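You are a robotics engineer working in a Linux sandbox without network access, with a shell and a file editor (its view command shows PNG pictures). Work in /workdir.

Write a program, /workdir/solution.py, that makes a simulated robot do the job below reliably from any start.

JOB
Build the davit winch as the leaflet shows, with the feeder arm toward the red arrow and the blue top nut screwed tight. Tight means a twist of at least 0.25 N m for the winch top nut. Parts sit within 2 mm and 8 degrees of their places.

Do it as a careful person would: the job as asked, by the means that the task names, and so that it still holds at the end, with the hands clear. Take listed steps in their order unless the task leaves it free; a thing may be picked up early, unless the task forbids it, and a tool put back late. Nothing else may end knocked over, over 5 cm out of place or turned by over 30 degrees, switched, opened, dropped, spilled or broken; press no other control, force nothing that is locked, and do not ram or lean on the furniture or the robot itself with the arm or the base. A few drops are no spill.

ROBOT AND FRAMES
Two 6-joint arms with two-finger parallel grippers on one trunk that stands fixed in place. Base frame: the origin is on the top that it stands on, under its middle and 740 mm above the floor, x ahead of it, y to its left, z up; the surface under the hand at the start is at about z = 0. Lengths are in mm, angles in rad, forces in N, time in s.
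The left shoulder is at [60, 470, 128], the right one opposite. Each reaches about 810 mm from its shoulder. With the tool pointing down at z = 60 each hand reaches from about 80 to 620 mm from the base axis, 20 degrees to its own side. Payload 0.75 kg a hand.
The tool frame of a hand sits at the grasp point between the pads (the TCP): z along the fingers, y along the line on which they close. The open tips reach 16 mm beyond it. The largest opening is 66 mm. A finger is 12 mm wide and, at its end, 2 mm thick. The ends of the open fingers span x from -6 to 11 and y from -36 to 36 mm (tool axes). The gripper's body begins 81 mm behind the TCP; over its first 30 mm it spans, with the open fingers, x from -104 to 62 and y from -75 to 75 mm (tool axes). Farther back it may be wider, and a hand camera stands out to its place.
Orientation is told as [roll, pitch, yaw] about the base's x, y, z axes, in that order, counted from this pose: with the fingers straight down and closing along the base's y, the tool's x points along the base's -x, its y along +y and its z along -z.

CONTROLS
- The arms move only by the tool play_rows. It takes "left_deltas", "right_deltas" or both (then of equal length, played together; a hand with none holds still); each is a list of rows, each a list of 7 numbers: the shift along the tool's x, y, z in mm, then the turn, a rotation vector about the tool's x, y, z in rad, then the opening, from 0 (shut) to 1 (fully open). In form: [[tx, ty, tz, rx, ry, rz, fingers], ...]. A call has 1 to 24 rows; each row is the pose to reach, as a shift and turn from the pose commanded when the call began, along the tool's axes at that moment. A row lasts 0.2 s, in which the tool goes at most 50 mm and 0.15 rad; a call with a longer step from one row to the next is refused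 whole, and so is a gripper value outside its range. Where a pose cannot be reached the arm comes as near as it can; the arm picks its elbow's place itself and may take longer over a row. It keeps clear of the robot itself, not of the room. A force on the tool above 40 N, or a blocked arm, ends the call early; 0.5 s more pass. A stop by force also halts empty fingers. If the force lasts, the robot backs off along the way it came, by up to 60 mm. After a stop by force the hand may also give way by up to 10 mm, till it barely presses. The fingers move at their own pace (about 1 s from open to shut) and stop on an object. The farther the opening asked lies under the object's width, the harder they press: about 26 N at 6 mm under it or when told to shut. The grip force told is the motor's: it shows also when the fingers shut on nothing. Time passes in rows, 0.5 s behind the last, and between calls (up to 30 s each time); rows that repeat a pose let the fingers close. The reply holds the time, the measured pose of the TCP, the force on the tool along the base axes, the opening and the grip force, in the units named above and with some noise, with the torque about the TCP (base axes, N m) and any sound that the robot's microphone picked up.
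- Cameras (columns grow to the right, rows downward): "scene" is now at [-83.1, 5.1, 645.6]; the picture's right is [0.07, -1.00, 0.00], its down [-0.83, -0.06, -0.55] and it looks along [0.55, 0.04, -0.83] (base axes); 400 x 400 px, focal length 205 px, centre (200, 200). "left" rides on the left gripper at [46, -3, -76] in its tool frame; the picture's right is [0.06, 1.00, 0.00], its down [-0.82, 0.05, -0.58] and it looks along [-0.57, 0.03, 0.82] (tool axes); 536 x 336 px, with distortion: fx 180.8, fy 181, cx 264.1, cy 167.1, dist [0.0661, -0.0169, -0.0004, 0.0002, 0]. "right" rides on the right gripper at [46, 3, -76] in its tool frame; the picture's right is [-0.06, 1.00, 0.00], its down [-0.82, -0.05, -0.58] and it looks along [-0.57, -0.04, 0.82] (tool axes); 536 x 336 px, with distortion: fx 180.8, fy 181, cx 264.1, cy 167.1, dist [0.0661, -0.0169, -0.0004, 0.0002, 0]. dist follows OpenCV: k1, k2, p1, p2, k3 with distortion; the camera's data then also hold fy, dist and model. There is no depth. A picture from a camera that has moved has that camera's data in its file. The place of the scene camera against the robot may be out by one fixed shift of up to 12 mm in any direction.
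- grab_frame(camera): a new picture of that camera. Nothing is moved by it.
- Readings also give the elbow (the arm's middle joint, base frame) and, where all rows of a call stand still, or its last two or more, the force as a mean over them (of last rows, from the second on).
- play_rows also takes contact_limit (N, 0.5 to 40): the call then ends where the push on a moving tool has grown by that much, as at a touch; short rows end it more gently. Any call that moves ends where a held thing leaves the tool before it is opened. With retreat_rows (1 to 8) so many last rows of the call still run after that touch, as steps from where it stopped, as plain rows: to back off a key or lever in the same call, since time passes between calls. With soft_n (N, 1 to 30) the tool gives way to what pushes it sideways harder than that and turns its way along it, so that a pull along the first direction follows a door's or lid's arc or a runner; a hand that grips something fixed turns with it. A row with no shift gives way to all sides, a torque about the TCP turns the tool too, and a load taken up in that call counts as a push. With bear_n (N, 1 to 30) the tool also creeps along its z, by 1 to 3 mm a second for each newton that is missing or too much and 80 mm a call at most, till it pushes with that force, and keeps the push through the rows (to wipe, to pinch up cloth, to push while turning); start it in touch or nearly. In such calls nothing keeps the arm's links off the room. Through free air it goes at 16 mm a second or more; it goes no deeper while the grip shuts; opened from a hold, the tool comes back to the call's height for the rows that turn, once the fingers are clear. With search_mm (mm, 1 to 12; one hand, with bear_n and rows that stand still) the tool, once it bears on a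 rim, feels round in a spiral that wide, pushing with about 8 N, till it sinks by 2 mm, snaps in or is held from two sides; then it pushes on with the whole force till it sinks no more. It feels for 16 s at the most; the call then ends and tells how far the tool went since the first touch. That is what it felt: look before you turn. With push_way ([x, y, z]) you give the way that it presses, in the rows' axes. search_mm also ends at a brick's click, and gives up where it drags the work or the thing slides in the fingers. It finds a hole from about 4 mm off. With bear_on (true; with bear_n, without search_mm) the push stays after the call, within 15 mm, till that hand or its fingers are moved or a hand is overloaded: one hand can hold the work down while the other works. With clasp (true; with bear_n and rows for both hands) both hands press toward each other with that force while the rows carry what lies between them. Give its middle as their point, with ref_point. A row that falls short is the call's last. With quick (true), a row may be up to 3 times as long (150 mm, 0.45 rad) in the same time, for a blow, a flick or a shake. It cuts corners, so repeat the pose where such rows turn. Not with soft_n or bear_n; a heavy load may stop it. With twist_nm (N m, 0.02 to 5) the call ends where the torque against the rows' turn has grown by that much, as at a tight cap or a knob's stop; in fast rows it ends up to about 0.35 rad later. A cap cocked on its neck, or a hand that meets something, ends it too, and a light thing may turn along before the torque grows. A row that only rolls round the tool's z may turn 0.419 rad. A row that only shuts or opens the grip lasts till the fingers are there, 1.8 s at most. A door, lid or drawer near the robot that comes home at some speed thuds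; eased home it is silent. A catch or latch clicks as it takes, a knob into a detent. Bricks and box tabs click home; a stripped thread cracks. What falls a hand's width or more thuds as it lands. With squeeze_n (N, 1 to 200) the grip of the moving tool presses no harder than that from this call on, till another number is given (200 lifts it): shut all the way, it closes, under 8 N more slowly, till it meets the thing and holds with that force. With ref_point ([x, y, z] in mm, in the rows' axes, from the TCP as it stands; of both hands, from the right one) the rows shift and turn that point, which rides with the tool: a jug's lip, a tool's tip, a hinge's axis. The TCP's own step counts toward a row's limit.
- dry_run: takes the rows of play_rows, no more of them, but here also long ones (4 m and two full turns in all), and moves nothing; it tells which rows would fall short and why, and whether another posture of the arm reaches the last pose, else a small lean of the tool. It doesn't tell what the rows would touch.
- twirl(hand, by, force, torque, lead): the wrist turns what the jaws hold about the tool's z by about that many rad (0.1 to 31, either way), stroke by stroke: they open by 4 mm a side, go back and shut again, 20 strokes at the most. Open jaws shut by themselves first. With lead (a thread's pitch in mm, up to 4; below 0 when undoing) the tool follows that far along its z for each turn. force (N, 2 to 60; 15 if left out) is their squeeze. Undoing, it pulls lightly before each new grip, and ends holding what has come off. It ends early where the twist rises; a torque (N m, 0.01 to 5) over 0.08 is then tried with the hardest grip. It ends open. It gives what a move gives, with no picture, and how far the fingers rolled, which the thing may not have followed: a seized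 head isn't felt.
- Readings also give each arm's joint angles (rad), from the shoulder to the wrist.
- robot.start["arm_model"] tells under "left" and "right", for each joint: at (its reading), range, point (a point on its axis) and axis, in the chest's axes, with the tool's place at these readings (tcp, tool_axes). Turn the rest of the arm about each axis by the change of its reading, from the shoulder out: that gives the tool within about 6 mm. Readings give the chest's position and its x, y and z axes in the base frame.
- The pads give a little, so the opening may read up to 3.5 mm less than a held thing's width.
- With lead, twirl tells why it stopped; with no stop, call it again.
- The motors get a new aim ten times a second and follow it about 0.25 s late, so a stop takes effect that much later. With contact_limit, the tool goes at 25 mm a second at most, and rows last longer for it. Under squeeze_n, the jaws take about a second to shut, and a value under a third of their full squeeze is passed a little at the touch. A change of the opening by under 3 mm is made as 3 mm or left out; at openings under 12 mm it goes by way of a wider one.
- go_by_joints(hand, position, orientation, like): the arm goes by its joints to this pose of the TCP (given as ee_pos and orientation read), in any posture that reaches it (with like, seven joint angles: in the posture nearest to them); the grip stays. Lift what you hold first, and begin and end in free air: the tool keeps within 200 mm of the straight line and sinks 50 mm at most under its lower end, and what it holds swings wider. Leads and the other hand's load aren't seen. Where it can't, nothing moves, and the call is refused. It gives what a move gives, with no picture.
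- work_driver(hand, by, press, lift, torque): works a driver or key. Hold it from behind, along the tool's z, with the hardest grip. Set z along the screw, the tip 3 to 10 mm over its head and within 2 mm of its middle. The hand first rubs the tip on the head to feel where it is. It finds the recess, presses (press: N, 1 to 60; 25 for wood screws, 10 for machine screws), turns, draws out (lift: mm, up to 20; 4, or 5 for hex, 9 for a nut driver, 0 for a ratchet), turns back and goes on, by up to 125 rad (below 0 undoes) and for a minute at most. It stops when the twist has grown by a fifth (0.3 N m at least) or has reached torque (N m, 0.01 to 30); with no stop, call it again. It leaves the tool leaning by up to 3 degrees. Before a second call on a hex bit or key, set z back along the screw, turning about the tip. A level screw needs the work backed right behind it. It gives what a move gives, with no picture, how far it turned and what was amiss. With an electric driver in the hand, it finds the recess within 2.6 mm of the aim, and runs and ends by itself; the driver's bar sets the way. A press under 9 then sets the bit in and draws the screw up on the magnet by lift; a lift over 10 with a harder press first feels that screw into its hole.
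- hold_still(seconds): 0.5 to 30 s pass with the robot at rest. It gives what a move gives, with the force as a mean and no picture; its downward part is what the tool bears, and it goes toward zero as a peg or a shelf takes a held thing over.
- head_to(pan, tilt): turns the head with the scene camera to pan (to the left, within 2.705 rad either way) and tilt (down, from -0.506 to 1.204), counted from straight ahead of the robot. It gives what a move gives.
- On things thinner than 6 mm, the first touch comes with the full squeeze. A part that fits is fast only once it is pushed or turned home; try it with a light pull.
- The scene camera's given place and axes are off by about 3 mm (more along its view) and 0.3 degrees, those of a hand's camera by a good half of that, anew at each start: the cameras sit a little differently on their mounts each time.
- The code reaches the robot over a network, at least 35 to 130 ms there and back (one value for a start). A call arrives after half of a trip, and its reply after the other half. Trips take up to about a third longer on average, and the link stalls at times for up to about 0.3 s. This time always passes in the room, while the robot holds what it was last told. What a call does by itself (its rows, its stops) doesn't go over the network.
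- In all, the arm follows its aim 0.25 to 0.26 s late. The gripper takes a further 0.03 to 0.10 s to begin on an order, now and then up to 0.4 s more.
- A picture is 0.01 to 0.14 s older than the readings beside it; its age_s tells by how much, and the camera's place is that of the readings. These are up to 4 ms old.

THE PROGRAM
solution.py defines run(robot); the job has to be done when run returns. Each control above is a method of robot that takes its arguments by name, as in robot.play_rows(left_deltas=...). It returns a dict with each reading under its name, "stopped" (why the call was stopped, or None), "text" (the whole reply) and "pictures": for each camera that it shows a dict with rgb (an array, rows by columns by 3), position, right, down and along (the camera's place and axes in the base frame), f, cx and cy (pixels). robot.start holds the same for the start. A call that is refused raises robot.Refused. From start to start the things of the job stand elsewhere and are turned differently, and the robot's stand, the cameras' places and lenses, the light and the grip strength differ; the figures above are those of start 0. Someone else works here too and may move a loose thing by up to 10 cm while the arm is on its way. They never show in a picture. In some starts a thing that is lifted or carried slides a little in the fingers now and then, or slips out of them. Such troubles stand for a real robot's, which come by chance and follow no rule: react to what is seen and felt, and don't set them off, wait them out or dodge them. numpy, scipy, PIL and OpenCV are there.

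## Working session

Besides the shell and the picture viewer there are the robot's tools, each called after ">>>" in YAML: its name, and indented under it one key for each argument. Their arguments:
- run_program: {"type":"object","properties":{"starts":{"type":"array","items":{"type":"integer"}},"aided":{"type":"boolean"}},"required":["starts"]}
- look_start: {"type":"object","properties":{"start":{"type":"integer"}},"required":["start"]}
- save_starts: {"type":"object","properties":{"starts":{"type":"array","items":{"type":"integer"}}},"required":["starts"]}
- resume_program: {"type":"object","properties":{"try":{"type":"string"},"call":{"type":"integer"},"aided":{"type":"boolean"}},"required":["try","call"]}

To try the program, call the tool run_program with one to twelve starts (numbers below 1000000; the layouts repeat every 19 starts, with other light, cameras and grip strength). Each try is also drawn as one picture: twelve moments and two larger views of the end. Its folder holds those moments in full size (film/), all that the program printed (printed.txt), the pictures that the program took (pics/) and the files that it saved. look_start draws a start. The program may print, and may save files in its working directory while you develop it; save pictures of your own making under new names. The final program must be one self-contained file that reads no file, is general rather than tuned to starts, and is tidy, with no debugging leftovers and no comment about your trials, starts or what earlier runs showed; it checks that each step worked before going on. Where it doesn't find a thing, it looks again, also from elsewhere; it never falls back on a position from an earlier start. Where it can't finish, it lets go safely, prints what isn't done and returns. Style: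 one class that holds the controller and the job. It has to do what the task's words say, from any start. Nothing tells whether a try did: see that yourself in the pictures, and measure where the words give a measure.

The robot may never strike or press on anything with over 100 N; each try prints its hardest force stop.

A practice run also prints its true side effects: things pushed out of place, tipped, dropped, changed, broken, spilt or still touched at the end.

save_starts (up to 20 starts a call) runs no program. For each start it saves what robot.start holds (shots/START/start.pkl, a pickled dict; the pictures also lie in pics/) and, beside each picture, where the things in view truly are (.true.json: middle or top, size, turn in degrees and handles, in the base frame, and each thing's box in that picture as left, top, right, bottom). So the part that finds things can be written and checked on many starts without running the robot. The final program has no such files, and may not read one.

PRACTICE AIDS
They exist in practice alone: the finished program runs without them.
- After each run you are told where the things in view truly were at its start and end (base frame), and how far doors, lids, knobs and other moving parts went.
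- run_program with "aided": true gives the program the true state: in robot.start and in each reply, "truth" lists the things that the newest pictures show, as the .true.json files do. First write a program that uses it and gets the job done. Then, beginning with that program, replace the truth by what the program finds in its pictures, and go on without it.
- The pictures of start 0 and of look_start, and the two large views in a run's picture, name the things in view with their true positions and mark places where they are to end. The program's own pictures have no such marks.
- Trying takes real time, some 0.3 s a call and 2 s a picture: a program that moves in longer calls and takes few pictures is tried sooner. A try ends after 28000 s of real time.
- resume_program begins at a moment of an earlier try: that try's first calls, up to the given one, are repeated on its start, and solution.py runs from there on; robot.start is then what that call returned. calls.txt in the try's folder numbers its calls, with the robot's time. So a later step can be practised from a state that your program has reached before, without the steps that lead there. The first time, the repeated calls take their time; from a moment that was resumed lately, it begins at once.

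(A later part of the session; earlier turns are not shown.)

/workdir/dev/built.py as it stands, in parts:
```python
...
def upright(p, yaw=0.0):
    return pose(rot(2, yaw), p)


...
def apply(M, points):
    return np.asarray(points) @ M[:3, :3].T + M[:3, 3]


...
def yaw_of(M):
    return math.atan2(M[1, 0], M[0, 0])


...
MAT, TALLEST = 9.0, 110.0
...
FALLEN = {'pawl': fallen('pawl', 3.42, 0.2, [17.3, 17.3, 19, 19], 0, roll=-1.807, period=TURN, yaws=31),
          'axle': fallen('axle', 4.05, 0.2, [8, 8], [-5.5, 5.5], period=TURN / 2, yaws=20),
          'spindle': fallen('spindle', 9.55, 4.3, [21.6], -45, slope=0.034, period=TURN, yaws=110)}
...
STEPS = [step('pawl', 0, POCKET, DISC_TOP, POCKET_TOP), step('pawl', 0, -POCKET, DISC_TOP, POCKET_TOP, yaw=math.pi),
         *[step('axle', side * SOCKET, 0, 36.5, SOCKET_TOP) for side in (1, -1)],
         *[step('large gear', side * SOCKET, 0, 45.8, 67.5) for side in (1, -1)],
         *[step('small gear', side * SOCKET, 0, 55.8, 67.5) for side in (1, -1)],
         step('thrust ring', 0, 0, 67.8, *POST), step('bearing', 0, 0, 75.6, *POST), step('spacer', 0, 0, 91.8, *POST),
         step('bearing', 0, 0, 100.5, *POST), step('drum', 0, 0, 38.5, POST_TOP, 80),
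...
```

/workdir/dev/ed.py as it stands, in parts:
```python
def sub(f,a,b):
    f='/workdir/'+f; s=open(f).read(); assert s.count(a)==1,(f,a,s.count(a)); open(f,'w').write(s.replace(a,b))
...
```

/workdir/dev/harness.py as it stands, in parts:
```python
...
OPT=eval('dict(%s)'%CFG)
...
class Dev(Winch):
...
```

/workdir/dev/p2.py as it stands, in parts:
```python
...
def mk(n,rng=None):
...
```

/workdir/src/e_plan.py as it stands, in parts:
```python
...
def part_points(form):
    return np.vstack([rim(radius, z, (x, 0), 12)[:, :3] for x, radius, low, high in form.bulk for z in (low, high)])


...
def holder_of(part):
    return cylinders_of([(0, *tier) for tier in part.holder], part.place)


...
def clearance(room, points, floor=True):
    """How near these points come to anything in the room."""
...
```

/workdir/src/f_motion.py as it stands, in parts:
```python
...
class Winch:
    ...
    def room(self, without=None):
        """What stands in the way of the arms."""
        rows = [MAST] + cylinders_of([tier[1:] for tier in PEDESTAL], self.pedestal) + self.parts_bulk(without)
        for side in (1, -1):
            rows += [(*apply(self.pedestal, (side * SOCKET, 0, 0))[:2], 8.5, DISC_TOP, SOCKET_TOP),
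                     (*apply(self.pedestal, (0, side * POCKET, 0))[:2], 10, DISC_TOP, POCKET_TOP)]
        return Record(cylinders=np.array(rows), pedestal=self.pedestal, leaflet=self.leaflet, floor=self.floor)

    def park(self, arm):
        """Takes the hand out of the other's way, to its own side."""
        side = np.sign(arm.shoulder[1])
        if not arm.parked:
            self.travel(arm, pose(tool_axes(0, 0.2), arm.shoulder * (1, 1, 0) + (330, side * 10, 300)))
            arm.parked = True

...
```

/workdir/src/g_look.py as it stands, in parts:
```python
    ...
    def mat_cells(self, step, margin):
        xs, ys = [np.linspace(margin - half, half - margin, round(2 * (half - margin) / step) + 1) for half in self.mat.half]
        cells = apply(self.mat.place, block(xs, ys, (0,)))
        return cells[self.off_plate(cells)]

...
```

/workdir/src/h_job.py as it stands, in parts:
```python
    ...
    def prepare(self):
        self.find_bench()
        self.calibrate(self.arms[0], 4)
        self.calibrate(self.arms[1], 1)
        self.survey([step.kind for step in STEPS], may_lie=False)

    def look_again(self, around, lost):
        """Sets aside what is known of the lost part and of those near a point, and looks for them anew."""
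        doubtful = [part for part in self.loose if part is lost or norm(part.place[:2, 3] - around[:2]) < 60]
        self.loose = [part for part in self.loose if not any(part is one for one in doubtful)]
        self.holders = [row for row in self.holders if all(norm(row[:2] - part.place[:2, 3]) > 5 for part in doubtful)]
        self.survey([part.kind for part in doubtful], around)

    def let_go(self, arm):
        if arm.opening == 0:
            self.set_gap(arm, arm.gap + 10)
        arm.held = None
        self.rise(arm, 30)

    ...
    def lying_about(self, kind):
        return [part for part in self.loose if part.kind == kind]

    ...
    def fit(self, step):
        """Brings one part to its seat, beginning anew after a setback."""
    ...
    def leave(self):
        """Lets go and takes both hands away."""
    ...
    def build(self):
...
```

```bash
cd /workdir/dev; cat harness.py build.py p2.py r1.py off.py ed.py lg.sh
```

```text
import sys,pickle,time,os,traceback,copy
np.set_printoptions(precision=2,suppress=True,linewidth=200)
OPT=eval('dict(%s)'%CFG)
class Proxy:
    press=told=0
    def __init__(s,r,n=0): s.r=r; s.start=r.start; s.Refused=r.Refused; s.n=n; s.t=0; s.view=None
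    def __getattr__(s,k):
        def f(**kw):
            try: rep=getattr(s.r,k)(**kw)
            except s.Refused as e: log('REFUSED',k,str(e)[:300]); raise
            s.press=max(s.press,float(str(rep.get('hardest press of base, trunk or arm so far','0')).split()[0]))
            if s.press>s.told: s.told=s.press; log('PRESS',s.press)
            for a in rep:
                if 'sound' in a or 'heard' in a or 'micro' in a: log('SOUND',a,rep[a])
            s.n+=1; s.t=rep.get('t',s.t)
            o={a:b for a,b in kw.items() if 'deltas' not in a and a!='camera'}
            if k=='go_by_joints': log('   regain',kw['hand'],np.round(np.array(rep[kw['hand']+'_ee_pos'])-kw['position'],1),rep['stopped'] or '')
            elif k!='grab_frame' and (o or rep.get('stopped') or 'short' in rep['text'] or 'note' in rep['text'].lower()):
                keys=[a for a in rep if a not in('stopped','text','pictures')]
                log('   CALL',k,{a:(np.round(b,2).tolist() if isinstance(b,list) else b) for a,b in o.items()},'| stopped:',rep.get('stopped'),'|',' '.join(l for l in rep['text'].split('\n') if not any(l.startswith(a+':') for a in keys)))
            return rep
        return f
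P=None
def log(*a):
    with open('log.txt','a') as f: print('%4d %4.0f'%(P.n,P.t),*a,file=f)
    if a[0].startswith(('END','FAIL')): print(P.n,P.t,*a)
_fit=fit_outline
def fit_outline(view,outline,*a,**k):
    r=_fit(view,outline,*a,**k)
    if hasattr(view,'marks'): view.marks.append((r.pose,outline(inverse(r.pose)[:3,3]),r.support,view.blind.copy(),r.count))
    return r
_observe=observe
def observe(arm,view,outline,place,spread,*a,**k):
    r=_observe(arm,view,outline,place,spread,*a,**k); observe.last=r; observe.support=view.marks[-1][2] if getattr(view,'marks',None) else 0
    return r
def flush():
    v=P.view; P.view=None
    if v is None or not OPT.get('draw',1): return
    sc=3; im=cv2.resize(v.rgb,None,fx=sc,fy=sc,interpolation=cv2.INTER_CUBIC); im=(255*(im/255.)**.7).astype(np.uint8)
    for i,(M,e,sup,v.blind,_) in enumerate(v.marks):
        if len(v.marks)>8 and sup<.5: continue
        Q=apply(M,e[:,:3]); uv=project(v,Q); ok=(Q[:,2]>15)&in_sight(v,uv)
        for u in uv[ok]: cv2.circle(im,tuple(np.round(((u+.5)*sc-.5)*4).astype(int).tolist()),3,[(0,255,255),(255,0,255),(255,255,0),(0,255,0)][i%4],-1,cv2.LINE_AA,2)
    os.makedirs('ov',exist_ok=True); cv2.imwrite('ov/%04d.jpg'%v.n,im[::-1,::-1,::-1],[1,88])
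def deg(a): return np.round(np.degrees(a),1)
class Dev(Winch):
    def snap(s,name):
        d={k:v for k,v in s.__dict__.items() if k not in('robot',)}; d['reply']={k:v for k,v in s.reply.items() if k!='pictures'}
        os.makedirs('st',exist_ok=True); pickle.dump((P.n,d),open('st/%s.pkl'%name,'wb')); log('SNAP',name)
    def look(s,arm):
        flush(); v=super().look(arm); v.marks=[]; v.n=P.n; P.view=v
        if OPT.get('keep',1):
            os.makedirs('vw',exist_ok=True); d={k:x for k,x in s.__dict__.items() if k not in('robot','reply')}
            pickle.dump((d,arm.name,{k:x for k,x in v.__dict__.items() if k not in('soft','blind')}),open('vw/%04d.pkl'%P.n,'wb'))
        return v
    ped=''
    def sight_pedestal(s,arm,view,first=None):
        a=s.tool(arm); ok=super().sight_pedestal(arm,view,first); r=observe.last
        s.ped='ped %s'%('%.2f/%d odd %.1f d %s'%(r.support,r.count,r.oddness,(s.tool(arm)-a)[:3,3].round(1)) if r else 'none %.2f'%observe.support)
        if not arm.held and s.floor!=MAT: log('  ',arm.name,s.ped)
        return ok
    def settle(s,arm,view,part,fit):
        a=part.place; t=s.tool(arm); super().settle(arm,view,part,fit)
        log('   part %.2f/%d odd %.1f'%(fit.support,fit.count,fit.oddness),'at',part.place[:2,3].round(1),deg(yaw_of(part.place)),'moved',(part.place-a)[:2,3].round(1),'arm',(s.tool(arm)-t)[:3,3].round(1),'|',s.ped)
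    def nudge(s,arm,goal,point,*a,**k):
        r=super().nudge(arm,goal,point,*a,**k); t=s.tool(arm)
        if not s.quiet: log('   nudge z %.1f miss'%apply(goal,point)[2],(apply(t,point)-apply(goal,point)).round(1),deg(to_vector(t@inverse(goal))[3:]))
        return r
    def straight(s,arm,goal,*a,**k):
        r=super().straight(arm,goal,*a,**k); t=s.tool(arm)
        log('   straight z %.1f miss'%goal[2,3],(t-goal)[:3,3].round(1),deg(to_vector(t@inverse(goal))[3:]),'F',s.reply[arm.name+'_force']); return r
    def travel(s,arm,goal,*a,**k):
        r=super().travel(arm,goal,*a,**k); log('   travel',arm.name,goal[:3,3].round(),'miss',(s.tool(arm)-goal)[:3,3].round(1)); return r
    def set_gap(s,arm,gap,**k):
        super().set_gap(arm,gap,**k); log('   gap',round(gap,1),'->',arm.gap,s.reply[arm.name+'_grasp_force'])
    def watch(s,arm,*a,**k):
        g=arm.grip; s.ped=''
        try: return super().watch(arm,*a,**k)
        finally:
            M=inverse(getattr(s,'goal',s.pedestal))@s.tool(arm)@arm.grip
            log('   watch',['%.2f/%d'%(m[2],m[4]) for m in P.view.marks[:-1]] if P.view else '','dgrip',(arm.grip-g)[:3,3].round(1),deg(to_vector(arm.grip@inverse(g))[3:]),'off',M[:3,3].round(1),deg(to_vector(M)[3:]),'|',s.ped)
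    def feel(s,arm,*a,**k):
        t=s.tool(arm); r=super().feel(arm,*a,**k); log('   FELT',(s.tool(arm)-t)[:3,3].round(1),'level %.1f'%s.level(arm),'F',s.reply[arm.name+'_force']); return r
    def follow(s,arm,path,pace=1.0,learn=True,**k):
        q0,c0,l0=arm.q,joints_for(arm,arm.command),arm.lags.copy(); r=super().follow(arm,path,pace,learn,**k)
        with open('lags.pkl','ab') as f: pickle.dump(dict(n=P.n,arm=arm.name,q0=q0,c0=c0,q=arm.q,c=joints_for(arm,arm.command),path=np.array(path),lags=l0,ok=r,learn=learn,held=arm.held and arm.held.kind,F=s.reply[arm.name+'_force']),f)
        return r
    def lower(s,arm,goal,level,*a,**k):
        s.quiet=1
        try: super().lower(arm,goal,level,*a,**k)
        finally: s.quiet=0
        M=inverse(goal)@s.tool(arm)@arm.grip
        log('   lower %.1f -> %.1f'%(level,s.level(arm)),M[:2,3].round(1),deg(to_vector(M)[3:]),'F',np.round(s.reply[arm.name+'_force']))
    quiet=0
    def next_leg(s,step):
        t=time.time(); l=super().next_leg(step); part=l.part; s.goal=l.goal
        k=link_clearance(s.room(),l.arm,joints_for(l.arm,shifted(grasp_pose(part.form,part.place,l.hold,l.tilt),-l.arm.errors[FOOT])))
        log('PLAN',part.kind+(' FALLEN rights=%s'%l.rights if part.form.standing else ''),l.arm.name,'cost %.1f link %.0f tilt'%(l.cost,k),deg(l.tilt),'yaw',deg(wrap(yaw_of(part.place)+l.hold.yaw)),deg(wrap(yaw_of(l.goal)+l.hold.yaw)),'from',part.place[:2,3].round(),'to',l.goal[:3,3].round(),'%.1fs'%(time.time()-t)); return l
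    def pass_gate(s,arm,goal,gate,*a):
        r=super().pass_gate(arm,goal,gate,*a)
        if not r: log('RETRY gate',gate)
        return r
    def sink(s,arm,goal,level):
        r=super().sink(arm,goal,level)
        if not r: log('RETRY sink',level)
        return r
    def press_home(s,arm,goal,*a):
        r=super().press_home(arm,goal,*a)
        if not r: log('RETRY home')
        return r
    def put(s,arm,goal,*a,**k):
        s.goal=goal; return super().put(arm,goal,*a,**k)
    def seen_at(s,arm,part,place):
        r=super().seen_at(arm,part,place); m=P.view.marks[-1]
        log('SEEN' if r else 'UNSEEN',part.kind,'%.2f/%d'%(m[2],m[4]),(inverse(place)@P.view.camera@m[0])[:3,3].round(1),s.ped); return r
    def recover(s,leg):
        log('SETBACK',leg.part.kind,sys.exc_info()[1]); s.leg=leg; s.snap('r%04d'%P.n); r=super().recover(leg); log('RECOVERED',r); return r
    def approach(s,leg):
        r=super().approach(leg)
        if not r: log('RETRY plan')
        return r
    def roll(s,arm,angle,*a,**k):
        q=arm.q[5]; r=super().roll(arm,angle,*a,**k)
        log('   roll %.2f did %.2f'%(angle,arm.q[5]-q),r,'tip',((s.tool(arm)-s.pedestal)[:3,3]-15.5*UP).round(1),'lean',deg(lean_of(s.tool(arm)@pose(POINTING_DOWN))),'twist %.2f'%s.twist(arm),'gap',arm.gap); return r
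    def pull_tight(s,arm,idle):
        s.tw=[]; r=super().pull_tight(arm,idle); log('TIGHT',r,np.round(s.tw,2),'gap',arm.gap); return r
    tw=[]
    def twist(s,arm):
        t=super().twist(arm); s.tw.append(t); return t
    def tighten(s,nut):
        s.k=18; s.snap('18'); super().tighten(nut)
    def fit(s,step):
        s.k=[st is step for st in STEPS].index(True); s.snap('%02d'%s.k); super().fit(step)
    def survey(s,*a,**k):
        n=len(s.loose); r=super().survey(*a,**k)
        for p in s.loose[n:]: log('   found','FALLEN' if p.form.standing else '',p.kind,p.place[:2,3].round(1),deg(yaw_of(p.place)),'%.2f'%p.score)
        return r
    def calibrate(s,arm,*a):
        super().calibrate(arm,*a); log('CAL',arm.name,(arm.errors[:11]*1000).round(),arm.errors[11:14].round(1),'ped',s.pedestal[:2,3].round(1),deg(yaw_of(s.pedestal)),'leaflet',s.leaflet[:2,3].round())
def run(robot):
    global P
    P=Proxy(robot); t0=time.time()
    try:
        if 'resume' in OPT:
            x=pickle.load(open('/workdir/runs/'+OPT['resume'],'rb'))
            P.n,d=x if len(x)==2 else (int(OPT['resume'][-8:-4]),dict(x[0],reply={}))
            w=Dev.__new__(Dev); w.__dict__.update(d); w.robot=P
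            for p in w.loose+w.fitted: p.form=(FALLEN if getattr(p.form,'standing',None) else SHAPES)[p.kind]
            w.letdowns=[]
            if 'code' in OPT: globals()['w']=w; exec(open('/workdir/dev/'+OPT['code']).read(),globals()); return
            for k in range(OPT.get('first',w.k),OPT.get('upto',18)): w.fit(STEPS[k])
            if OPT.get('upto',18)==18: w.tighten(w.fitted[-1])
            w.leave()
        else: Dev(P).build()
    except Exception as e: log('TRACE',traceback.format_exc()[-1500:]); log('FAIL',repr(e))
    finally: flush(); log('END wall %.0f'%(time.time()-t0))
import sys,glob,re
src=''.join(''.join(l for l in open(f) if '#DEV' not in l) for f in sorted(glob.glob('/workdir/src/[a-z]_*.py')))
open('/workdir/dev/built.py','w').write(src)
if 'final' in sys.argv: open('/workdir/solution.py','w').write(src)
else: open('/workdir/solution.py','w').write(src+'\n\nCFG=%r\n'%(sys.argv[1] if len(sys.argv)>1 else '')+open('/workdir/dev/harness.py').read())
from off import *
from built import *
import built
from t4 import TRUE
class R: Refused=KeyError
class Stub(Winch):
    def regain(s,arm): pass
    def play(s,arm,poses,**k): arm.command=poses[-1]; return True
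    def follow(s,arm,path,pace=1.,learn=True,**k):
        room=s.room(arm.held)
        for q in path: s.minlink=min(s.minlink,link_clearance(room,arm,q))
        s.dist+=np.abs(np.diff(np.vstack([arm.q,path]),axis=0)).max(1).sum()
        arm.q=np.array(path[-1]); arm.command=arm.read=forward(arm,arm.q)[0]; return True
    def nudge(s,arm,goal,point,learn=True): return s.straight(arm,goal)
    def set_gap(s,arm,gap): arm.opening=gap; arm.gap=gap or s.width-1.5
    def look(s,arm): return None
    def sight_pedestal(s,*a): return True
    def spot_again(s,*a): return True
    def follow_part(s,*a): pass
    def watch(s,*a,**k): pass
    def seen_at(s,*a): return True
    def lower(s,arm,goal,level,guided=True):
        s.body=min(s.body,(clearance(s.room(arm.held),apply(s.carrying(arm,goal,max(level,goal[2,3])),HAND_BODY)),arm.held.kind)); super().lower(arm,goal,max(level,goal[2,3]),guided)
    body=(99,'')
    def travel(s,arm,goal):
        t=time.time(); super().travel(arm,goal); s.slow=max(s.slow,time.time()-t)
    def next_leg(s,step):
        l=super().next_leg(step); part=l.part; s.width=l.hold.width; k=link_clearance(s.room(),l.arm,joints_for(l.arm,shifted(grasp_pose(part.form,part.place,l.hold,l.tilt),-l.arm.errors[FOOT])))
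        s.txt.append('%s%s:%s%.0f/%.1f'%(('UP ' if l.rights else '')+('' if l.gates else 'RELAY '),part.kind[:5],l.arm.name[0],np.degrees(l.tilt),l.cost)+('(%.0f)'%k if k<20 else '')); return l
    def survey(s,*a,**k): pass
    def recover(s,leg): s.failed=(leg,leg.part); raise Setback('stub')
def mk(n,rng=None):
    r=R(); r.start=pickle.load(open(f'/workdir/shots/{n}/start.pkl','rb')); w=Stub(r)
    v=make_view(r.start['pictures']['scene']); M,m=spot_pedestal(v,(350,0),300,np.radians([45])); w.mat=spot_mat(v,M); L,_=spot_leaflet(v,w.mat)
    off=np.r_[rng.uniform(-10,10,2),0] if rng else np.zeros(3)
    w.leaflet=shifted(L,PED[:3,3]-M[:3,3]+off); w.pedestal=shifted(PED,off); w.floor=MAT
    for a in w.arms: a.errors[FOOT]=off
    for k,x,y in TRUE:
        f=SHAPES[k]; w.loose.append(Record(kind=k,form=f,holder=f.holder,place=upright(np.array([x,y,f.rests])+off,math.pi/4)))
    w.txt=[]; w.minlink=99; w.dist=0; w.slow=0
    return w
if __name__=='__main__':
  for n in map(int,sys.argv[1:]):
    t=time.time(); w=mk(n,np.random.default_rng(n))
    for a in w.arms: w.park(a)
    try:
        for st in STEPS: w.fit(st)
        a,y,k=w.plan_strokes(159); w.use(a); w.travel(a,w.over_nut(y,184)); w.txt.append('stroke %s %.1f'%(a.name,k)); w.leave()
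    except Setback as e: w.txt.append('FAIL %s'%e)
    print(n,w.body,w.leaflet[:2,3].round(),'link %.0f dist %.0f slow %.1f t %.0f'%(w.minlink,w.dist,w.slow,time.time()-t),' '.join(w.txt),flush=True)
from off import *
def snap(run,k):
    n,d=pickle.load(open(f'/workdir/runs/{run}/st/{k}.pkl','rb')); w=Winch.__new__(Winch); w.__dict__.update(d)
    for p in w.loose+w.fitted: p.form=SHAPES[p.kind]
    return w
if __name__=='__main__':
    w=snap('019_start14','r0439'); a=w.arms[1]; room=w.room(); pts=hand_points(a.gap); t=w.tool(a)
    for r in range(0,20,10):
        q=joints_for(a,shifted(t,r*UP-a.errors[FOOT])); print(r,q,clearance(room,apply(shifted(t,r*UP),pts)),link_clearance(room,a,q))
    w=snap('019_start6','r0054'); a=w.arms[1]; room=w.room(a.held); pts=hand_points(a.gap); t=w.tool(a)
    l=w.plan(a.held,STEPS[0]); g=w.carrying(a,l.goal,68)
    for e in (t,g):
      for r in range(0,100,30):
        q=joints_for(a,shifted(e,r*UP-a.errors[FOOT])); print(r,q,clearance(room,apply(shifted(e,r*UP),pts)),link_clearance(room,a,q))
    q0,q1=[joints_for(a,shifted(e,90*UP-a.errors[FOOT])) for e in (t,g)]
    for s in np.linspace(0,1,11):
        q=q0+s*(q1-q0); T=shifted(forward(a,q)[0],a.errors[FOOT]); print(T[:3,3].round(),round(clearance(room,apply(T,pts))),round(link_clearance(room,a,q)))
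import sys,glob,pickle,time; sys.path[:0]=['/workdir/dev','/workdir/src']
from built import *
import vis0
np.set_printoptions(precision=2,suppress=True,linewidth=200)
IDX=[0,1,3,4,5,6]
def toolpose(rep,h): return pose(Rotation.from_euler('xyz',rep[h+'_orientation']).as_matrix()@POINTING_DOWN,rep[h+'_ee_pos'])
def mkarm(S,h):
    a=arm_dimensions(S['arm_model'][h],np.array([0,0,128.])); a.name=h
    a.given=inverse(toolpose(S,h))@camera_pose(S['pictures'][h])
    r=fit_outline(make_view(S['pictures'][h]),lambda eye:finger_outline(66),inverse(a.given),spread_of([1.3,1.3,2],.002),(12,7,4,2,2),frame=np.eye(4))
    a.mount=inverse(r.pose); a.errors=np.zeros(23); a.doubt=np.diag(ERROR_SPREAD**2); a.q=None
    return a
def mkview(a,p):
    v=make_view(p); v.read=v.camera@inverse(a.given); v.joints=joints_for(a,v.read)
    if v.joints is None: v.joints=np.array(p['rep'][a.name+'_joint angles'])[IDX]*([-1,1,1,-1,1,-1] if a.name=='left' else 1)
    mask_fingers(v,a.mount,p['rep'][a.name+'_finger_gap']); aim(a,v); return v
def aim(a,v): v.camera=true_pose(a,v.joints,v.read)[0]@a.mount
PED=upright([357.3,74.3,0],math.pi/4)
def overlay(v,items,sc=2):
    im=None
    for M,out in items:
        e=out(inverse(M)[:3,3]); P=apply(M,e[:,:3]); uv=project(v,P); ok=(P[:,2]>15)&in_sight(v,uv)
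        im=vis0.draw({'rgb':v.rgb},uv[ok],sc,img=im)
    return im
def loadv(run,n):
    d,name,v=pickle.load(open(f'/workdir/runs/{run}/vw/{int(n):04d}.pkl','rb')); w=Winch.__new__(Winch); w.__dict__.update(d)
    for p in w.loose+w.fitted: p.form=(FALLEN if getattr(p.form,'standing',None) else SHAPES)[p.kind]
    w.letdowns=[]
    a=[a for a in w.arms if a.name==name][0]; v=Record(**v); v.soft=cv2.GaussianBlur(v.rgb.astype(np.float32),(0,0),.6); v.blind=np.zeros(v.rgb.shape[:2],np.uint8); mask_fingers(v,a.mount,a.gap)
    return w,a,v
def zoom(v,items,c=(264,122),h=40,S=400,blind=True):
    sc=S/(2*h); im=cv2.warpAffine(v.rgb,np.array([[sc,0,(h-c[0])*sc],[0,sc,(h-c[1])*sc]]),(S,S),flags=cv2.INTER_CUBIC); im=(255*(im/255.)**.65).astype(np.uint8)
    for i,(M,out) in enumerate(items):
        e=out(inverse(M)[:3,3]); Q=apply(M,e[:,:3]); uv=project(v,Q); ok=(Q[:,2]>15)&(in_sight(v,uv) if blind else True)
        for u in uv[ok]: cv2.circle(im,tuple(np.round((u-c+h)*sc*4).astype(int).tolist()),5,[(0,255,255),(255,0,255),(255,255,0)][i%3],-1,cv2.LINE_AA,2)
    return np.ascontiguousarray(im[::-1,::-1])
def sheet(ims,cols=4,f='/tmp/m1.png'):
    ims=ims+[0*ims[0]]*(-len(ims)%cols); vis0.save(f,np.vstack([np.hstack(ims[i:i+cols]) for i in range(0,len(ims),cols)]))
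def sub(f,a,b):
    f='/workdir/'+f; s=open(f).read(); assert s.count(a)==1,(f,a,s.count(a)); open(f,'w').write(s.replace(a,b))
def between(f,a,b,new):
    f='/workdir/'+f; s=open(f).read(); i=s.index(a); j=s.index(b,i) if b else len(s); open(f,'w').write(s[:i]+new+s[j:])
#!/bin/bash
# lg.sh run from to
awk -v a=${2:-0} -v b=${3:-99999} '$1+0>=a && $1+0<=b || $1+0==0' /workdir/runs/$1/log.txt | sed 's/  */ /g; s/\[ /[/g; s/ \]/]/g; s/\. /  /g; s/\.\]/]/g; s/  */ /g; s/-0\([] ]\)/0\1/g; s/; the commanded pose is now the measured one//; s/CALL play_rows//; s/.push_way.: [^]]*\],*//; s/stopped: stopped in row//' | cut -c1-${W:-190}
```

```bash
cd /workdir/dev; cat t4.py | head -20; cat > p5.py <<'E'
from p2 import *
kind=sys.argv[1]
rng=np.random.default_rng(int(sys.argv[2]))
for trial in range(int(sys.argv[3])):
    w=mk(trial%3,rng)
    for a in w.arms: w.park(a)
    k=[s.kind for s in STEPS].index(kind)
    for st in STEPS[:k]:
        p=w.lying_about(st.kind)[0]; w.holders+=holder_of(p); p.holder=[]; p.place=w.pedestal@st.seat; w.loose=[q for q in w.loose if q is not p]; w.fitted.append(p)
    p=w.lying_about(kind)[0]; w.holders+=holder_of(p); p.holder=[]; p.form=FALLEN[kind]
    cells=w.mat_cells(10,15); room=w.room(p)
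    while 1:
        c=cells[rng.integers(len(cells))]; p.place=upright(c,rng.uniform(-3.14,3.14))
        if trial==0 and kind=='pawl': p.place=upright((113,-180,MAT),math.radians(22)); break
        if clearance(room,apply(p.place,part_points(p.form)),floor=False)>2: break
    w.loose=[q for q in w.loose if q is p or q.kind!=kind]
    t=time.time(); w.look_again=lambda *a:None
    at=(p.place[:2,3].round(),np.degrees(yaw_of(p.place)).round(),round(clearance(room,apply(p.place,part_points(p.form)),floor=False)))
    try: w.fit(STEPS[k])
    except Setback as e: w.txt.append('FAIL %s'%e)
    print(at,w.body,'link %.0f t %.0f'%(w.minlink,time.time()-t),' '.join(w.txt),flush=True)
E
python3 build.py "draw=0"; timeout 500 python3 p5.py pawl 1 8
```

```text
from off import *
views=pickle.load(open("/tmp/views.pkl","rb")) if "p1" not in sys.argv[0] else []
for v in views: v.soft=cv2.GaussianBlur(v.rgb.astype(np.float32),(0,0),.6)
TRUE=[('pawl',209.4,-251.4),('pawl',166.7,-209),('small gear',251.5,-209.3),('small gear',208.7,-166.6),('large gear',297.5,-163),('large gear',254.8,-120.4),('axle',340.2,-120.5),('axle',297.3,-77.7),
('thrust ring',233,-28),('bearing',177,-85),('bearing',123.4,-31.6),('spacer',123.6,-138.5),('spindle',181.7,30.2),('drum',453,241),('black jaw',544.7,106.7),('grey jaw',619.6,180.8),('feeder arm',580,290.6),('top nut',679.2,240.8)]
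if __name__=='__main__':
  for k,f in SHAPES.items():
    f.colour=np.array([[0,0,0],[9,9,9.]]); R=[]
    for n,x,y in TRUE:
        if n!=k: continue
        for v in views:
            c=apply(inverse(v.camera),np.array([x,y,f.rests+f.face[0]]))
            if c[2]>0 and norm(c)<330 and in_sight(v,project(v,c[None]),10)[0] and not('jaw' in k and 'start5' in v.tag[0]):
                r=spot_part(v,f,np.array([x,y]),4,f.rests,1)
                if r: R.append([r[0].match,*r[0].colour,norm(c)])
                else: R.append([0,*[np.nan]*3,norm(c)])
    R=np.array(R); g=R[R[:,0]>.2]
    print('%-12s'%k,len(R),len(g),'match',np.percentile(R[:,0],[10,50,90]),'near',np.percentile(R[R[:,4]<200,0],[0,50]),'col',*[np.percentile(g[:,j],[0,5,50,95,100]) for j in(1,2,3)])
(array([ 113., -180.]), np.float64(22.0), 20) (np.float64(13.232571236400554), 'pawl') link 24 t 7 UP RELAY pawl:r50/3.7 RELAY pawl:r10/9.5 pawl:r36/4.5
(array([ 137., -283.]), np.float64(18.0), 40) (np.float64(11.743652985955253), 'pawl') link 19 t 8 UP RELAY pawl:r50/3.3 RELAY pawl:r10/9.6 pawl:l28/4.5(19)
(array([391., -96.]), np.float64(-132.0), 38) (np.float64(13.232571236400736), 'pawl') link 92 t 10 RELAY pawl:r10/8.5 UP RELAY pawl:r50/3.3 pawl:r36/5.4
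(array([484., 151.]), np.float64(-86.0), 16) (99, '') link 99 t 13 FAIL no hold is found
(array([454., -36.]), np.float64(15.0), 40) (np.float64(9.263467381899279), 'pawl') link 17 t 3 UP RELAY pawl:r50/3.5 pawl:r36/4.5
(array([539., 321.]), np.float64(169.0), 17) (np.float64(9.38017685671907), 'pawl') link 3 t 15 RELAY pawl:l36/16.1 UP RELAY pawl:r50/3.3 RELAY pawl:r10/9.6 pawl:r36/4.5
(array([505., 158.]), np.float64(100.0), 18) (99, '') link 99 t 13 FAIL no hold is found
(array([ 187., -234.]), np.float64(3.0), 19) (np.float64(7.440106278918972), 'pawl') link 94 t 3 UP RELAY pawl:r50/3.1 pawl:r36/4.8
```

```bash
cd /workdir/dev; timeout 280 python3 p5.py axle 1 10; timeout 280 python3 p5.py spindle 1 10
```

```text
(array([751., 239.]), np.float64(161.0), 36) (99, '') link 99 t 2 FAIL no hold is found
(array([ 137., -283.]), np.float64(18.0), 40) (np.float64(10.99225226120161), 'axle') link 22 t 5 RELAY axle:r10/11.3 UP axle:l36/6.1
(array([384., 207.]), np.float64(104.0), 4) (99, '') link 95 t 2 FAIL no hold is found
(array([ 134., -263.]), np.float64(-132.0), 40) (np.float64(17.29474271585341), 'axle') link 35 t 6 RELAY axle:r10/10.9 UP axle:l44/5.7
(array([ 152., -157.]), np.float64(90.0), 6) (np.float64(10.99225226120151), 'axle') link 41 t 5 RELAY axle:r28/16.9 UP axle:l36/6.2
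(array([ 242., -189.]), np.float64(173.0), 2) (99, '') link 94 t 3 FAIL no hold is found
(array([ 141., -270.]), np.float64(-80.0), 40) (np.float64(5.815472608037174), 'axle') link 24 t 5 RELAY axle:r10/10.9 UP axle:l36/5.8
(array([ 117., -178.]), np.float64(6.0), 24) (np.float64(10.992252261201564), 'axle') link 41 t 5 RELAY axle:r10/12.3 UP axle:l36/7.2
(array([ 158., -190.]), np.float64(41.0), 23) (np.float64(17.29474271585317), 'axle') link 24 t 5 RELAY axle:r10/11.0 UP axle:l44/5.9
(array([560., 385.]), np.float64(10.0), 40) (np.float64(5.815472608037172), 'axle') link 11 t 3 UP axle:l36/9.3(11)
(array([ 231., -120.]), np.float64(-33.0), 40) (40.0, 'spindle') link 34 t 4 RELAY spind:r10/13.6 UP spind:l50/8.0
(array([  47., -137.]), np.float64(-61.0), 40) (99, '') link 91 t 1 FAIL no hold is found
(array([412., -75.]), np.float64(-132.0), 17) (99, '') link 94 t 1 FAIL no hold is found
(array([484., 151.]), np.float64(-86.0), 18) (40.0, 'spindle') link 17 t 1 UP spind:l50/8.8(17)
(array([ 138., -171.]), np.float64(173.0), 40) (40.0, 'spindle') link 92 t 1 UP spind:r50/8.4
(array([553., 420.]), np.float64(-122.0), 40) (40.0, 'spindle') link 1 t 3 RELAY spind:l28/22.7(1) UP spind:l50/8.2
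(array([505., 158.]), np.float64(100.0), 29) (99, '') link 99 t 1 FAIL no hold is found
(array([167., -87.]), np.float64(-166.0), 40) (40.0, 'spindle') link 94 t 1 UP spind:r50/8.4
(array([602.,  89.]), np.float64(127.0), 40) (99, '') link 95 t 1 FAIL no hold is found
(array([378., 227.]), np.float64(4.0), 8) (99, '') link 99 t 1 FAIL no hold is found
```

```bash
cd /workdir/dev; python3 - <<'E'
from ed import *
sub('dev/harness.py',"""        else: Dev(P).build()""","""        elif 'upto' in OPT:
            w=Dev(P); w.prepare()
            for k in range(OPT['upto']): w.fit(STEPS[k])
            w.leave()
        else: Dev(P).build()""")
E
python3 build.py "draw=0,upto=2"; grep SNAP ../runs/021_start21/log.txt | tr '\n' ';'
```

```text
  33   79 SNAP 00;  59  111 SNAP 01; 108  172 SNAP 02; 136  209 SNAP 03; 164  242 SNAP 04; 194  282 SNAP 05; 228  325 SNAP 06; 233  342 SNAP r0233; 285  417 SNAP 07; 313  450 SNAP 08; 353  498 SNAP 09; 392  539 SNAP 10; 433  587 SNAP 11; 471  632 SNAP 12; 518  675 SNAP 13; 553  709 SNAP 14; 588  743 SNAP 15; 619  774 SNAP 16; 652  810 SNAP 17; 701  866 SNAP 18;
```

>>> run_program:
  starts: [38]

```text
start 38: the program ran to its end; ended at 175 s after 107 calls; force stops 0; side effects: none; picture: runs/022_start38/film.png
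truly, at the start (base frame, mm): gear axle middle [339.0, -120.0, 25.0], turned 45.0 degrees; large winch gear middle [297.0, -163.0, 14.0], turned 45.0 degrees; small winch gear middle [251.0, -209.0, 14.0], turned 45.0 degrees; gear axle middle [297.0, -78.0, 25.0], turned 45.0 degrees; large winch gear middle [255.0, -120.0, 14.0], turned 45.0 degrees; thrust ring middle [233.0, -28.0, 13.0], turned 45.0 degrees; roller bearing middle [177.0, -85.0, 17.0], turned 45.0 degrees; bearing spacer middle [124.0, -138.0, 14.0], turned 45.0 degrees; roller bearing middle [124.0, -32.0, 17.0], turned 45.0 degrees; winch drum middle [453.0, 240.0, 49.0], turned 45.0 degrees; black tailing jaw middle [544.0, 106.0, 16.0], turned 45.0 degrees; grey tailing jaw middle [619.0, 180.0, 16.0], turned 45.0 degrees; line feeder arm middle [590.0, 300.0, 30.0], turned 45.0 degrees; winch spindle middle [182.0, 30.0, 58.0], turned 45.0 degrees; winch top nut middle [679.0, 240.0, 16.0], turned 45.0 degrees; winch leaflet middle [197.0, 266.0, 133.0], turned 43.0 degrees
truly, at the end (base frame, mm): large winch gear middle [297.0, -163.0, 14.0], turned 45.0 degrees; gear axle middle [297.0, -78.0, 25.0], turned 45.0 degrees; large winch gear middle [255.0, -120.0, 14.0], turned 45.0 degrees; thrust ring middle [233.0, -28.0, 13.0], turned 45.0 degrees; roller bearing middle [177.0, -85.0, 17.0], turned 45.0 degrees; bearing spacer middle [124.0, -138.0, 14.0], turned 45.0 degrees; roller bearing middle [124.0, -32.0, 17.0], turned 45.0 degrees; winch drum middle [453.0, 240.0, 49.0], turned 45.0 degrees; black tailing jaw middle [544.0, 106.0, 16.0], turned 45.0 degrees; grey tailing jaw middle [619.0, 180.0, 16.0], turned 45.0 degrees; line feeder arm middle [590.0, 300.0, 30.0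], turned 45.0 degrees; winch spindle middle [182.0, 30.0, 58.0], turned 45.0 degrees; winch top nut middle [679.0, 240.0, 16.0], turned 45.0 degrees; winch leaflet middle [197.0, 266.0, 133.0], turned 43.0 degrees
107 174.7 END wall 703
```

```bash
cd /workdir; W=200 dev/lg.sh 022_start38 20 110 | grep -v "travel\|nudge" | cut -c1-200 | head -120
```

```text
 22 46 right ped 0.98/52 odd 0.8 d [-0.5 0.9 0.6]
 24 55 right ped 0.79/245 odd 1.5 d [-0.9 0.9 0.6]
 27 66 left ped none 1.00
 29 71 left ped 0.82/142 odd 1.0 d [-0.8 0.2 -1.1]
 29 71 found spacer [120.3 -142.4] -0.0 1.83
 29 71 found thrust ring [229.6 -31.8] 0.0 1.69
 29 71 found top nut [674.5 240.4] 14.7 1.67
 29 71 found pawl [163.9 -212.9] 43.7 1.77
 29 71 found bearing [173.4 -88.9] -0.0 1.58
 29 71 found pawl [207.1 -255.4] 48.1 1.66
 29 71 found bearing [119.5 -36.4] -0.0 1.50
 29 71 found small gear [249.3 -212.9] 12.9 1.57
 29 71 found axle [293.9 -81.1] -0.0 1.61
 29 71 found grey jaw [615.2 179.3] 0.0 1.35
 29 71 found spindle [177.3 26.9] 0.0 1.48
 29 71 found feeder arm [575.1 289.4] 47.7 1.36
 29 71 found small gear [206.2 -170.5] 12.4 1.45
 29 71 found black jaw [541 104.3] -0.0 1.28
 29 71 found axle [337.5 -123.1] -0.0 1.51
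 29 71 found large gear [251.8 -123.9] 0.7 1.33
 29 71 found drum [447.6 239.7] -0.0 1.22
 29 71 found large gear [295 -166.3] 0.0 1.29
 29 71 SNAP 00
 29 71 PLAN pawl right cost 5.0 link 213 tilt 36.0 yaw 30.2 32.0 from [164 -213] to [327 97 36] 0.6s
 32 82 part 0.95/78 odd 0.5 at [166.5 -211.9] 46.1 moved [2.5 1] arm [0 -0.1 -0.1] | ped none 0.00
 33 84 straight z 53.4 miss [0.1 -0.3 -1.3] [-0.4 0 -0.4] F [-0.9, 0.8, 5.5]
 34 84 part 0.86/60 odd 1.3 at [166.1 -212.4] 45.1 moved [-0.4 -0.5] arm [0.1 0.1 -0.5] | ped none 0.00
 36 85 part 0.94/66 odd 1.2 at [166.3 -212.2] 45.4 moved [0.2 0.2] arm [-0.2 0 -0.3] | ped none 0.57
 38 87 part 0.91/64 odd 0.7 at [166.3 -212.1] 45.5 moved [0.1 0.1] arm [0 0 0] | ped none 0.67
 39 88 gap 0 -> 8.4 33.1
 40 90 straight z 50.3 miss [-0.6 -0.8 -1.4] [-0.2 0 -0.1] F [0.8, 0.0, -7.2]
 41 90 watch ['0.62/21', '0.97/32', '1.00/34'] dgrip [-0.4 0.4 0] [-0.1 0.4 0] off [-334.8 -102 -12.9] [0.3 0.4 -0.3] | ped none 0.00
 43 94 watch ['0.91/30', '0.82/28'] dgrip [0 0 0] [0 0 0] off [0.8 -2.8 31.3] [0 -0.2 0] | ped 0.85/134 odd 1.3 d [-0.2 0.5 -0.1]
 45 96 watch ['0.94/31', '0.82/28'] dgrip [0 0 0] [0 0 0] off [1.3 0.7 17.1] [0.1 0 -0.1] | ped 0.82/120 odd 1.3 d [-0.3 0.3 0.2]
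 45 96 lower 53.2 -> 53.1 [1.3 0.7] [0.1 0 -0.1] F [-1 -6 2]
 47 97 watch ['0.97/32', '0.82/28'] dgrip [0 0 0] [0 0 0] off [0.1 1.9 12] [0.2 0.5 -0.1] | ped 0.82/113 odd 1.2 d [0 -0.2 -0.4]
 47 97 lower 48.7 -> 48.0 [0.1 1.9] [0.2 0.5 -0.1] F [-6 -14 -1]
 49 99 watch ['0.91/30', '0.82/28'] dgrip [0 0 0] [0 0 0] off [0.5 0.6 8.4] [-0.2 0.6 -0.2] | ped 0.84/108 odd 0.7 d [-0.1 0 0.2]
 49 99 lower 45.2 -> 44.4 [0.5 0.6] [-0.2 0.6 -0.2] F [-4 -13 -1]
 51 100 watch ['0.94/16'] dgrip [0 0 0] [0 0 0] off [0.8 -0.5 1.1] [-0.6 1 -0.7] | ped 0.78/94 odd 0.7 d [0 0 -0.1]
 51 100 lower 38.2 -> 37.1 [0.8 -0.5] [-0.6 1 -0.7] F [-5 -14 1]
 53 102 watch ['1.00/15'] dgrip [0 0 0] [0 0 0] off [1.3 -0.2 0.5] [-0.5 0.7 -0.9] | ped 0.73/87 odd 0.8 d [0 0.1 0.1]
 53 102 lower 34.0 -> 36.5 [1.3 -0.2] [-0.5 0.7 -0.9] F [2 3 5]
 55 104 gap 15.9 -> 16.4 0.1
 56 106 straight z 87.7 miss [0.4 -0.2 -3.1] [-0.4 -0.1 0.1] F [0.3, 2.6, -6.2]
 57 106 SEEN pawl 0.92/44 [-0.2 0.2 0.8] ped 0.84/116 odd 0.6 d [0.2 -0.1 0.2]
 57 106 SNAP 01
 57 106 PLAN pawl right cost 9.6 link 251 tilt 10.0 yaw 61.6 61.6 from [207 -255] to [66 -181 9] 3.4s
 59 114 part 0.90/63 odd 0.4 at [208.5 -255.2] 45.6 moved [1.4 0.3] arm [0 0 0] | ped 0.86/158 odd 2.9 d [-1.3 -0.5 -1.2]
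 60 116 straight z 52.7 miss [0.6 0 0] [-0.1 0 0.4] F [0.7, 1.8, 4.2]
 61 116 part 0.89/62 odd 1.0 at [208.6 -255.1] 47.0 moved [0.1 0.1] arm [-0.1 0 0] | ped 0.78/123 odd 1.8 d [-0.4 0 -0.1]
 63 117 part 0.91/64 odd 0.8 at [208.6 -255.1] 47.3 moved [0.1 0] arm [-0.1 -0.1 -0.1] | ped 0.74/107 odd 1.2 d [-0.1 -0.1 -0.1]
 65 119 part 0.96/67 odd 1.0 at [208.7 -255] 47.0 moved [0 0.1] arm [-0.1 -0.1 -0.1] | ped 0.72/108 odd 0.6 d [0.1 0.1 0.1]
 66 121 gap 0 -> 8.4 32.7
 67 122 straight z 48.5 miss [-0.7 0 -0.7] [-0.2 -0.1 0.1] F [-0.6, 0.6, -8.2]
 68 122 watch ['0.64/18', '1.00/28', '1.00/25'] dgrip [-0.4 -0.4 0] [0.1 -0.3 0] off [39.5 -156.1 14] [-0.1 -0.2 -0.2] | ped 0.85/70 odd 0.9 d [-0.3 -0.1 -0.1]
 70 125 watch ['1.00/27', '1.00/26'] dgrip [0 0 0] [0 0 0] off [0.2 0.2 25.1] [0 0.1 -0.4] | ped none 1.00
 72 127 watch ['1.00/27', '1.00/26'] dgrip [0 0 0] [0 0 0] off [-0.5 -0.9 4.7] [-0.1 0 0.3] | ped none 0.89
 72 127 lower 15.0 -> 13.7 [-0.5 -0.9] [-0.1 0 0.3] F [-1 0 4]
 74 128 watch ['1.00/28'] dgrip [0 0 0] [0 0 0] off [0.1 -0.1 -1] [0 -0.1 0.2] | ped none 0.89
 74 128 lower 7.0 -> 8.0 [0.1 -0.1] [0 -0.1 0.2] F [2 1 9]
 76 130 gap 22.4 -> 22.4 0.0
 77 132 straight z 57.7 miss [-1 -1.3 -1.7] [-0.1 0.2 0.3] F [-0.1, -0.5, -6.9]
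 77 132 PLAN pawl right cost 4.6 link 49 tilt 36.0 yaw -118.4 59.0 from [66 -181] to [379 47 36] 0.3s
 80 140 part 0.85/63 odd 0.8 at [64.8 -178.6] 46.3 moved [-1.4 1.9] arm [0 0.1 0.1] | ped none 0.00
 81 142 straight z 53.4 miss [-0.2 -0.4 -0.4] [-0.2 0.1 0.1] F [1.3, 3.1, 2.7]
 82 142 part 0.91/67 odd 1.7 at [64.7 -178.9] 46.2 moved [-0.1 -0.4] arm [-0.1 0.3 0.5] | ped none 0.00
 84 144 part 0.89/66 odd 1.0 at [64.5 -179.5] 46.2 moved [-0.2 -0.6] arm [0 -0.1 0.1] | ped none 0.00
 86 145 part 0.95/70 odd 1.1 at [64.3 -179.9] 46.3 moved [-0.2 -0.4] arm [0 -0.1 0] | ped none 0.00
 87 147 gap 0 -> 8.4 33.1
 88 148 straight z 50.1 miss [0.4 -0.2 -1.2] [0.1 -0.1 -0.4] F [0.4, -0.3, -7.2]
 89 148 watch ['0.77/30', '1.00/40', '1.00/41'] dgrip [-0.3 0.1 -0.1] [0.1 0.4 -0.1] off [382.2 -65.2 -13.2] [-1 -0.3 -179.6] | ped none 0.00
 92 157 watch ['0.97/39', '0.98/40'] dgrip [0 0 0] [0 0 0] off [1.5 -0.1 26.9] [0.1 -0.4 0.4] | ped 0.81/110 odd 1.7 d [-0.7 0.1 -1.5]
 94 159 watch ['0.97/39', '1.00/41'] dgrip [0 0 0] [0 0 0] off [-0.3 1.2 15.6] [0.3 -0.6 -0.1] | ped 0.80/93 odd 0.9 d [-0.2 0.1 -0.2]
 94 159 lower 53.2 -> 51.6 [-0.3 1.2] [0.3 -0.6 -0.1] F [-5 -8 0]
 96 160 watch ['0.97/39', '1.00/41'] dgrip [0 0 0] [0 0 0] off [0 -0.1 12] [0.3 -0.9 0.4] | ped 0.81/90 odd 0.9 d [0 -0.2 -0.1]
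 96 160 lower 48.7 -> 48.0 [0 -0.1] [0.3 -0.9 0.4] F [-5 -6 1]
 98 162 watch ['1.00/40', '1.00/41'] dgrip [0 0 0] [0 0 0] off [0.4 -0.7 9.3] [-0.2 -0.7 0] | ped 0.84/87 odd 0.9 d [-0.2 0 -0.3]
 98 162 lower 45.2 -> 45.3 [0.4 -0.7] [-0.2 -0.7 0] F [1 2 4]
 100 164 watch ['1.00/22'] dgrip [0 0 0] [0 0 0] off [0.1 -0.1 2.8] [-0.3 0 0] | ped 0.82/75 odd 1.1 d [-0.2 0.2 -0.2]
 100 164 lower 38.2 -> 38.8 [0.1 -0.1] [-0.3 0 0] F [1 2 4]
 102 165 watch ['0.94/17'] dgrip [0 0 0] [0 0 0] off [-0.1 -0.1 0.6] [-0.1 0.2 0.3] | ped 0.82/75 odd 1.4 d [-0.3 0 -0.3]
 102 165 lower 34.0 -> 36.6 [-0.1 -0.1] [-0.1 0.2 0.3] F [-3 -6 6]
 104 168 gap 15.9 -> 16.4 0.1
 105 170 straight z 87.4 miss [0.1 -0.7 -1.6] [-0.3 0 0] F [0.5, 0.2, -7.4]
 106 170 SEEN pawl 0.85/41 [0.2 -0.2 -0.3] ped 0.84/102 odd 0.9 d [0.2 -0.3 -0.2]
 107 175 END wall 703
```

```bash
cd /workdir; ps aux --sort=-%cpu | head -5 | cut -c1-200; W=170 dev/lg.sh 021_start38 29 80 | grep -v "   found" | tail -n +19 | head -50; ls runs/021_start38/st; sed -n 28,42p runs/021_start38/calls.txt | cut -c1-150
```

```text
USER       PID %CPU %MEM    VSZ   RSS TTY      STAT START   TIME COMMAND
root         1  0.5  0.3  69256 14196 ?        S<Ll 06:15   4:20 /process_api --firecracker-init --addr 0.0.0.0:2024 --max-ws-buffer-size 32768 --block-local-connections --log-vsock-port 5002 --contro
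root      8187  0.1  0.0      0     0 ?        I    18:23   0:00 [kdamond.0]
root      8194  0.1  0.0      0     0 ?        I    18:23   0:00 [kworker/1:1-cgroup_pidlist_destroy]
 29 69 found large gear [294.9 -166.3] 0.4 1.29
 29 69 SNAP 00
 29 69 PLAN pawl right cost 4.9 link 212 tilt 36.0 yaw 29.6 32.0 from [164 -213] to [327 98 36] 0.7s
 30 76 travel left [390 480 300] miss [0 0 -1.4]
 31 80 travel right [158 -218 85] miss [0.7 -1.3 0.4]
 32 80 part 0.86/60 odd 0.5 at [166.8 -212] 44.9 moved [2.8 1.1] arm [0 0 -0.1] | ped none 0.00
 33 82 straight z 53.4 miss [0.1 -0.6 -1.3] [-0.6 0.1 -0.1] F [-0.9, 0.8, 5.5]
 33 82 nudge z 42.4 miss [0.1 -0.7 -1.3] [-0.6 0.1 -0.1]
 34 82 SETBACK pawl the part is not where it was
 34 82 SNAP r0034
 35 83 straight z 81.8 miss [-1 -0.1 -0.3] [0.1 0.4 0] F [0.0, 1.2, -6.4]
 38 89 travel right [111 -223 164] miss [0 -0.4 -1.1]
 39 89 right ped none 1.00
 40 94 travel right [96 -213 164] miss [0.3 -0.4 -0.6]
 41 94 right ped none 0.00
 42 98 travel right [168 -136 164] miss [-0.6 0.3 -0.7]
 43 98 right ped none 1.00
 44 102 travel right [241 -61 164] miss [-0.9 0.1 -1.5]
 45 102 right ped 0.94/101 odd 0.9 d [0.5 -0.4 0]
 46 107 travel right [318 -134 164] miss [0.9 -1.1 -0.1]
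 47 107 right ped 0.89/125 odd 1.1 d [0.3 -0.4 -0.6]
 47 107 found pawl [208.5 -254.3] 45.9 1.68
 47 107 found small gear [206.1 -170.9] 12.6 1.42
 47 107 found pawl [424.2 40.9] 33.6 1.25
 47 107 RECOVERED False
 47 107 PLAN pawl right cost 5.7 link 257 tilt 36.0 yaw 32.4 32.0 from [209 -254] to [327 98 36] 0.4s
 48 112 travel right [202 -259 85] miss [0.1 0.5 1.6]
 49 112 part 0.81/57 odd 0.6 at [209.1 -254.4] 45.8 moved [0.6 -0.1] arm [-0.1 -0.1 -0.2] | ped none 0.00
 50 113 straight z 53.4 miss [-0.4 0.2 1] [0.1 0.1 0.3] F [-0.6, 2.1, 4.8]
 50 113 nudge z 42.4 miss [-0.5 0.2 1] [0.1 0.1 0.3]
 51 113 part 0.91/64 odd 1.1 at [209.2 -254.7] 45.2 moved [0.1 -0.2] arm [-0.4 0 -0.2] | ped none 0.00
 52 115 nudge z 28.9 miss [-3.3 -0.3 -0.8] [-0.1 0.7 0.5]
 53 115 part 0.90/63 odd 1.0 at [209.3 -254.6] 45.0 moved [0.1 0.1] arm [-0.2 -0.2 -0.4] | ped none 0.00
 54 116 nudge z 24.9 miss [-2.7 -0.3 -1.2] [-0.4 0.5 0.5]
 55 116 part 0.81/57 odd 0.8 at [209.4 -254.6] 45.3 moved [0.1 0] arm [0.1 0.3 0.1] | ped none 0.00
 56 118 gap 0 -> 8.4 33.2
 57 120 straight z 49.8 miss [-0.3 0.9 0.1] [0 0 -0.1] F [1.4, -0.2, -7.0]
 58 120 watch ['0.78/25', '0.84/27', '1.00/33'] dgrip [0 0 0] [0 0 0] off [-333.1 -160.3 -11.8] [0.2 0 -0.3] | ped none 0.00
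 59 124 travel right [320 92 94] miss [1.1 -1.4 -1.8]
 60 124 watch ['0.69/22', '0.81/26'] dgrip [0 0 0] [0 0 0] off [0.5 -1.5 30.1] [0 0 -0.2] | ped 0.83/126 odd 1.5 d [-0.2 0.7 -0.1]
 62 126 watch ['0.75/24', '0.91/29'] dgrip [0 0 0] [0 0 0] off [0.2 -0.3 16.5] [0.2 0.2 0.1] | ped 0.84/119 odd 1.3 d [-0.2 0.2 -0.1]
 62 126 lower 53.2 -> 52.5 [0.2 -0.3] [0.2 0.2 0.1] F [1 1 3]
 64 128 watch ['0.75/24', '0.81/26'] dgrip [0 0 0] [0 0 0] off [-1 -0.2 9.8] [0.1 0.6 0.3] | ped 0.82/106 odd 0.5 d [0 -0.1 0]
 64 128 lower 48.7 -> 45.8 [-1 -0.2] [0.1 0.6 0.3] F [-1 -3 3]
 66 129 watch ['0.67/12'] dgrip [0 0 0] [0 0 0] off [1.7 -0.5 4.1] [0.1 0.3 -0.1] | ped 0.79/94 odd 0.7 d [-0.1 0.1 0.1]
 66 129 lower 38.2 -> 40.1 [1.7 -0.5] [0.1 0.3 -0.1] F [0 -1 4]
 68 131 watch ['0.80/12'] dgrip [0 0 0] [0 0 0] off [1.7 -0.6 0.1] [0.1 0 0.3] | ped 0.74/88 odd 1.7 d [-0.1 0.2 -0.3]
 68 131 lower 34.0 -> 36.1 [1.7 -0.6] [0.1 0 0.3] F [2 7 7]
 70 133 gap 15.9 -> 16.4 0.1
 71 135 straight z 86.6 miss [-0.2 -0.3 -0.8] [0.2 -0.1 0.1] F [1.8, 2.2, -6.9]
00.pkl
01.pkl
r0034.pkl
28 68.9 s play_rows
29 69.0 s grab_frame
30 75.8 s play_rows
31 79.5 s play_rows
32 79.6 s grab_frame
33 81.5 s play_rows
34 81.6 s grab_frame
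35 83.3 s play_rows
36 83.5 s grab_frame
37 84.7 s grab_frame
38 88.6 s play_rows
39 88.7 s grab_frame
40 93.9 s play_rows
41 94.0 s grab_frame
42 98.0 s play_rows
```

```bash
cd /workdir/dev; cat > c1.py <<'E'
arm=w.leg.arm; part=w.leg.part
w.let_go(arm); w.look_again(part.place[:3,3]*(1,1,0),part)
w.fit(STEPS[0]); w.fit(STEPS[1]); w.leave()
E
python3 build.py "draw=0,resume='021_start38/st/r0034.pkl',code='c1.py'"
```

```text
(no output)
```

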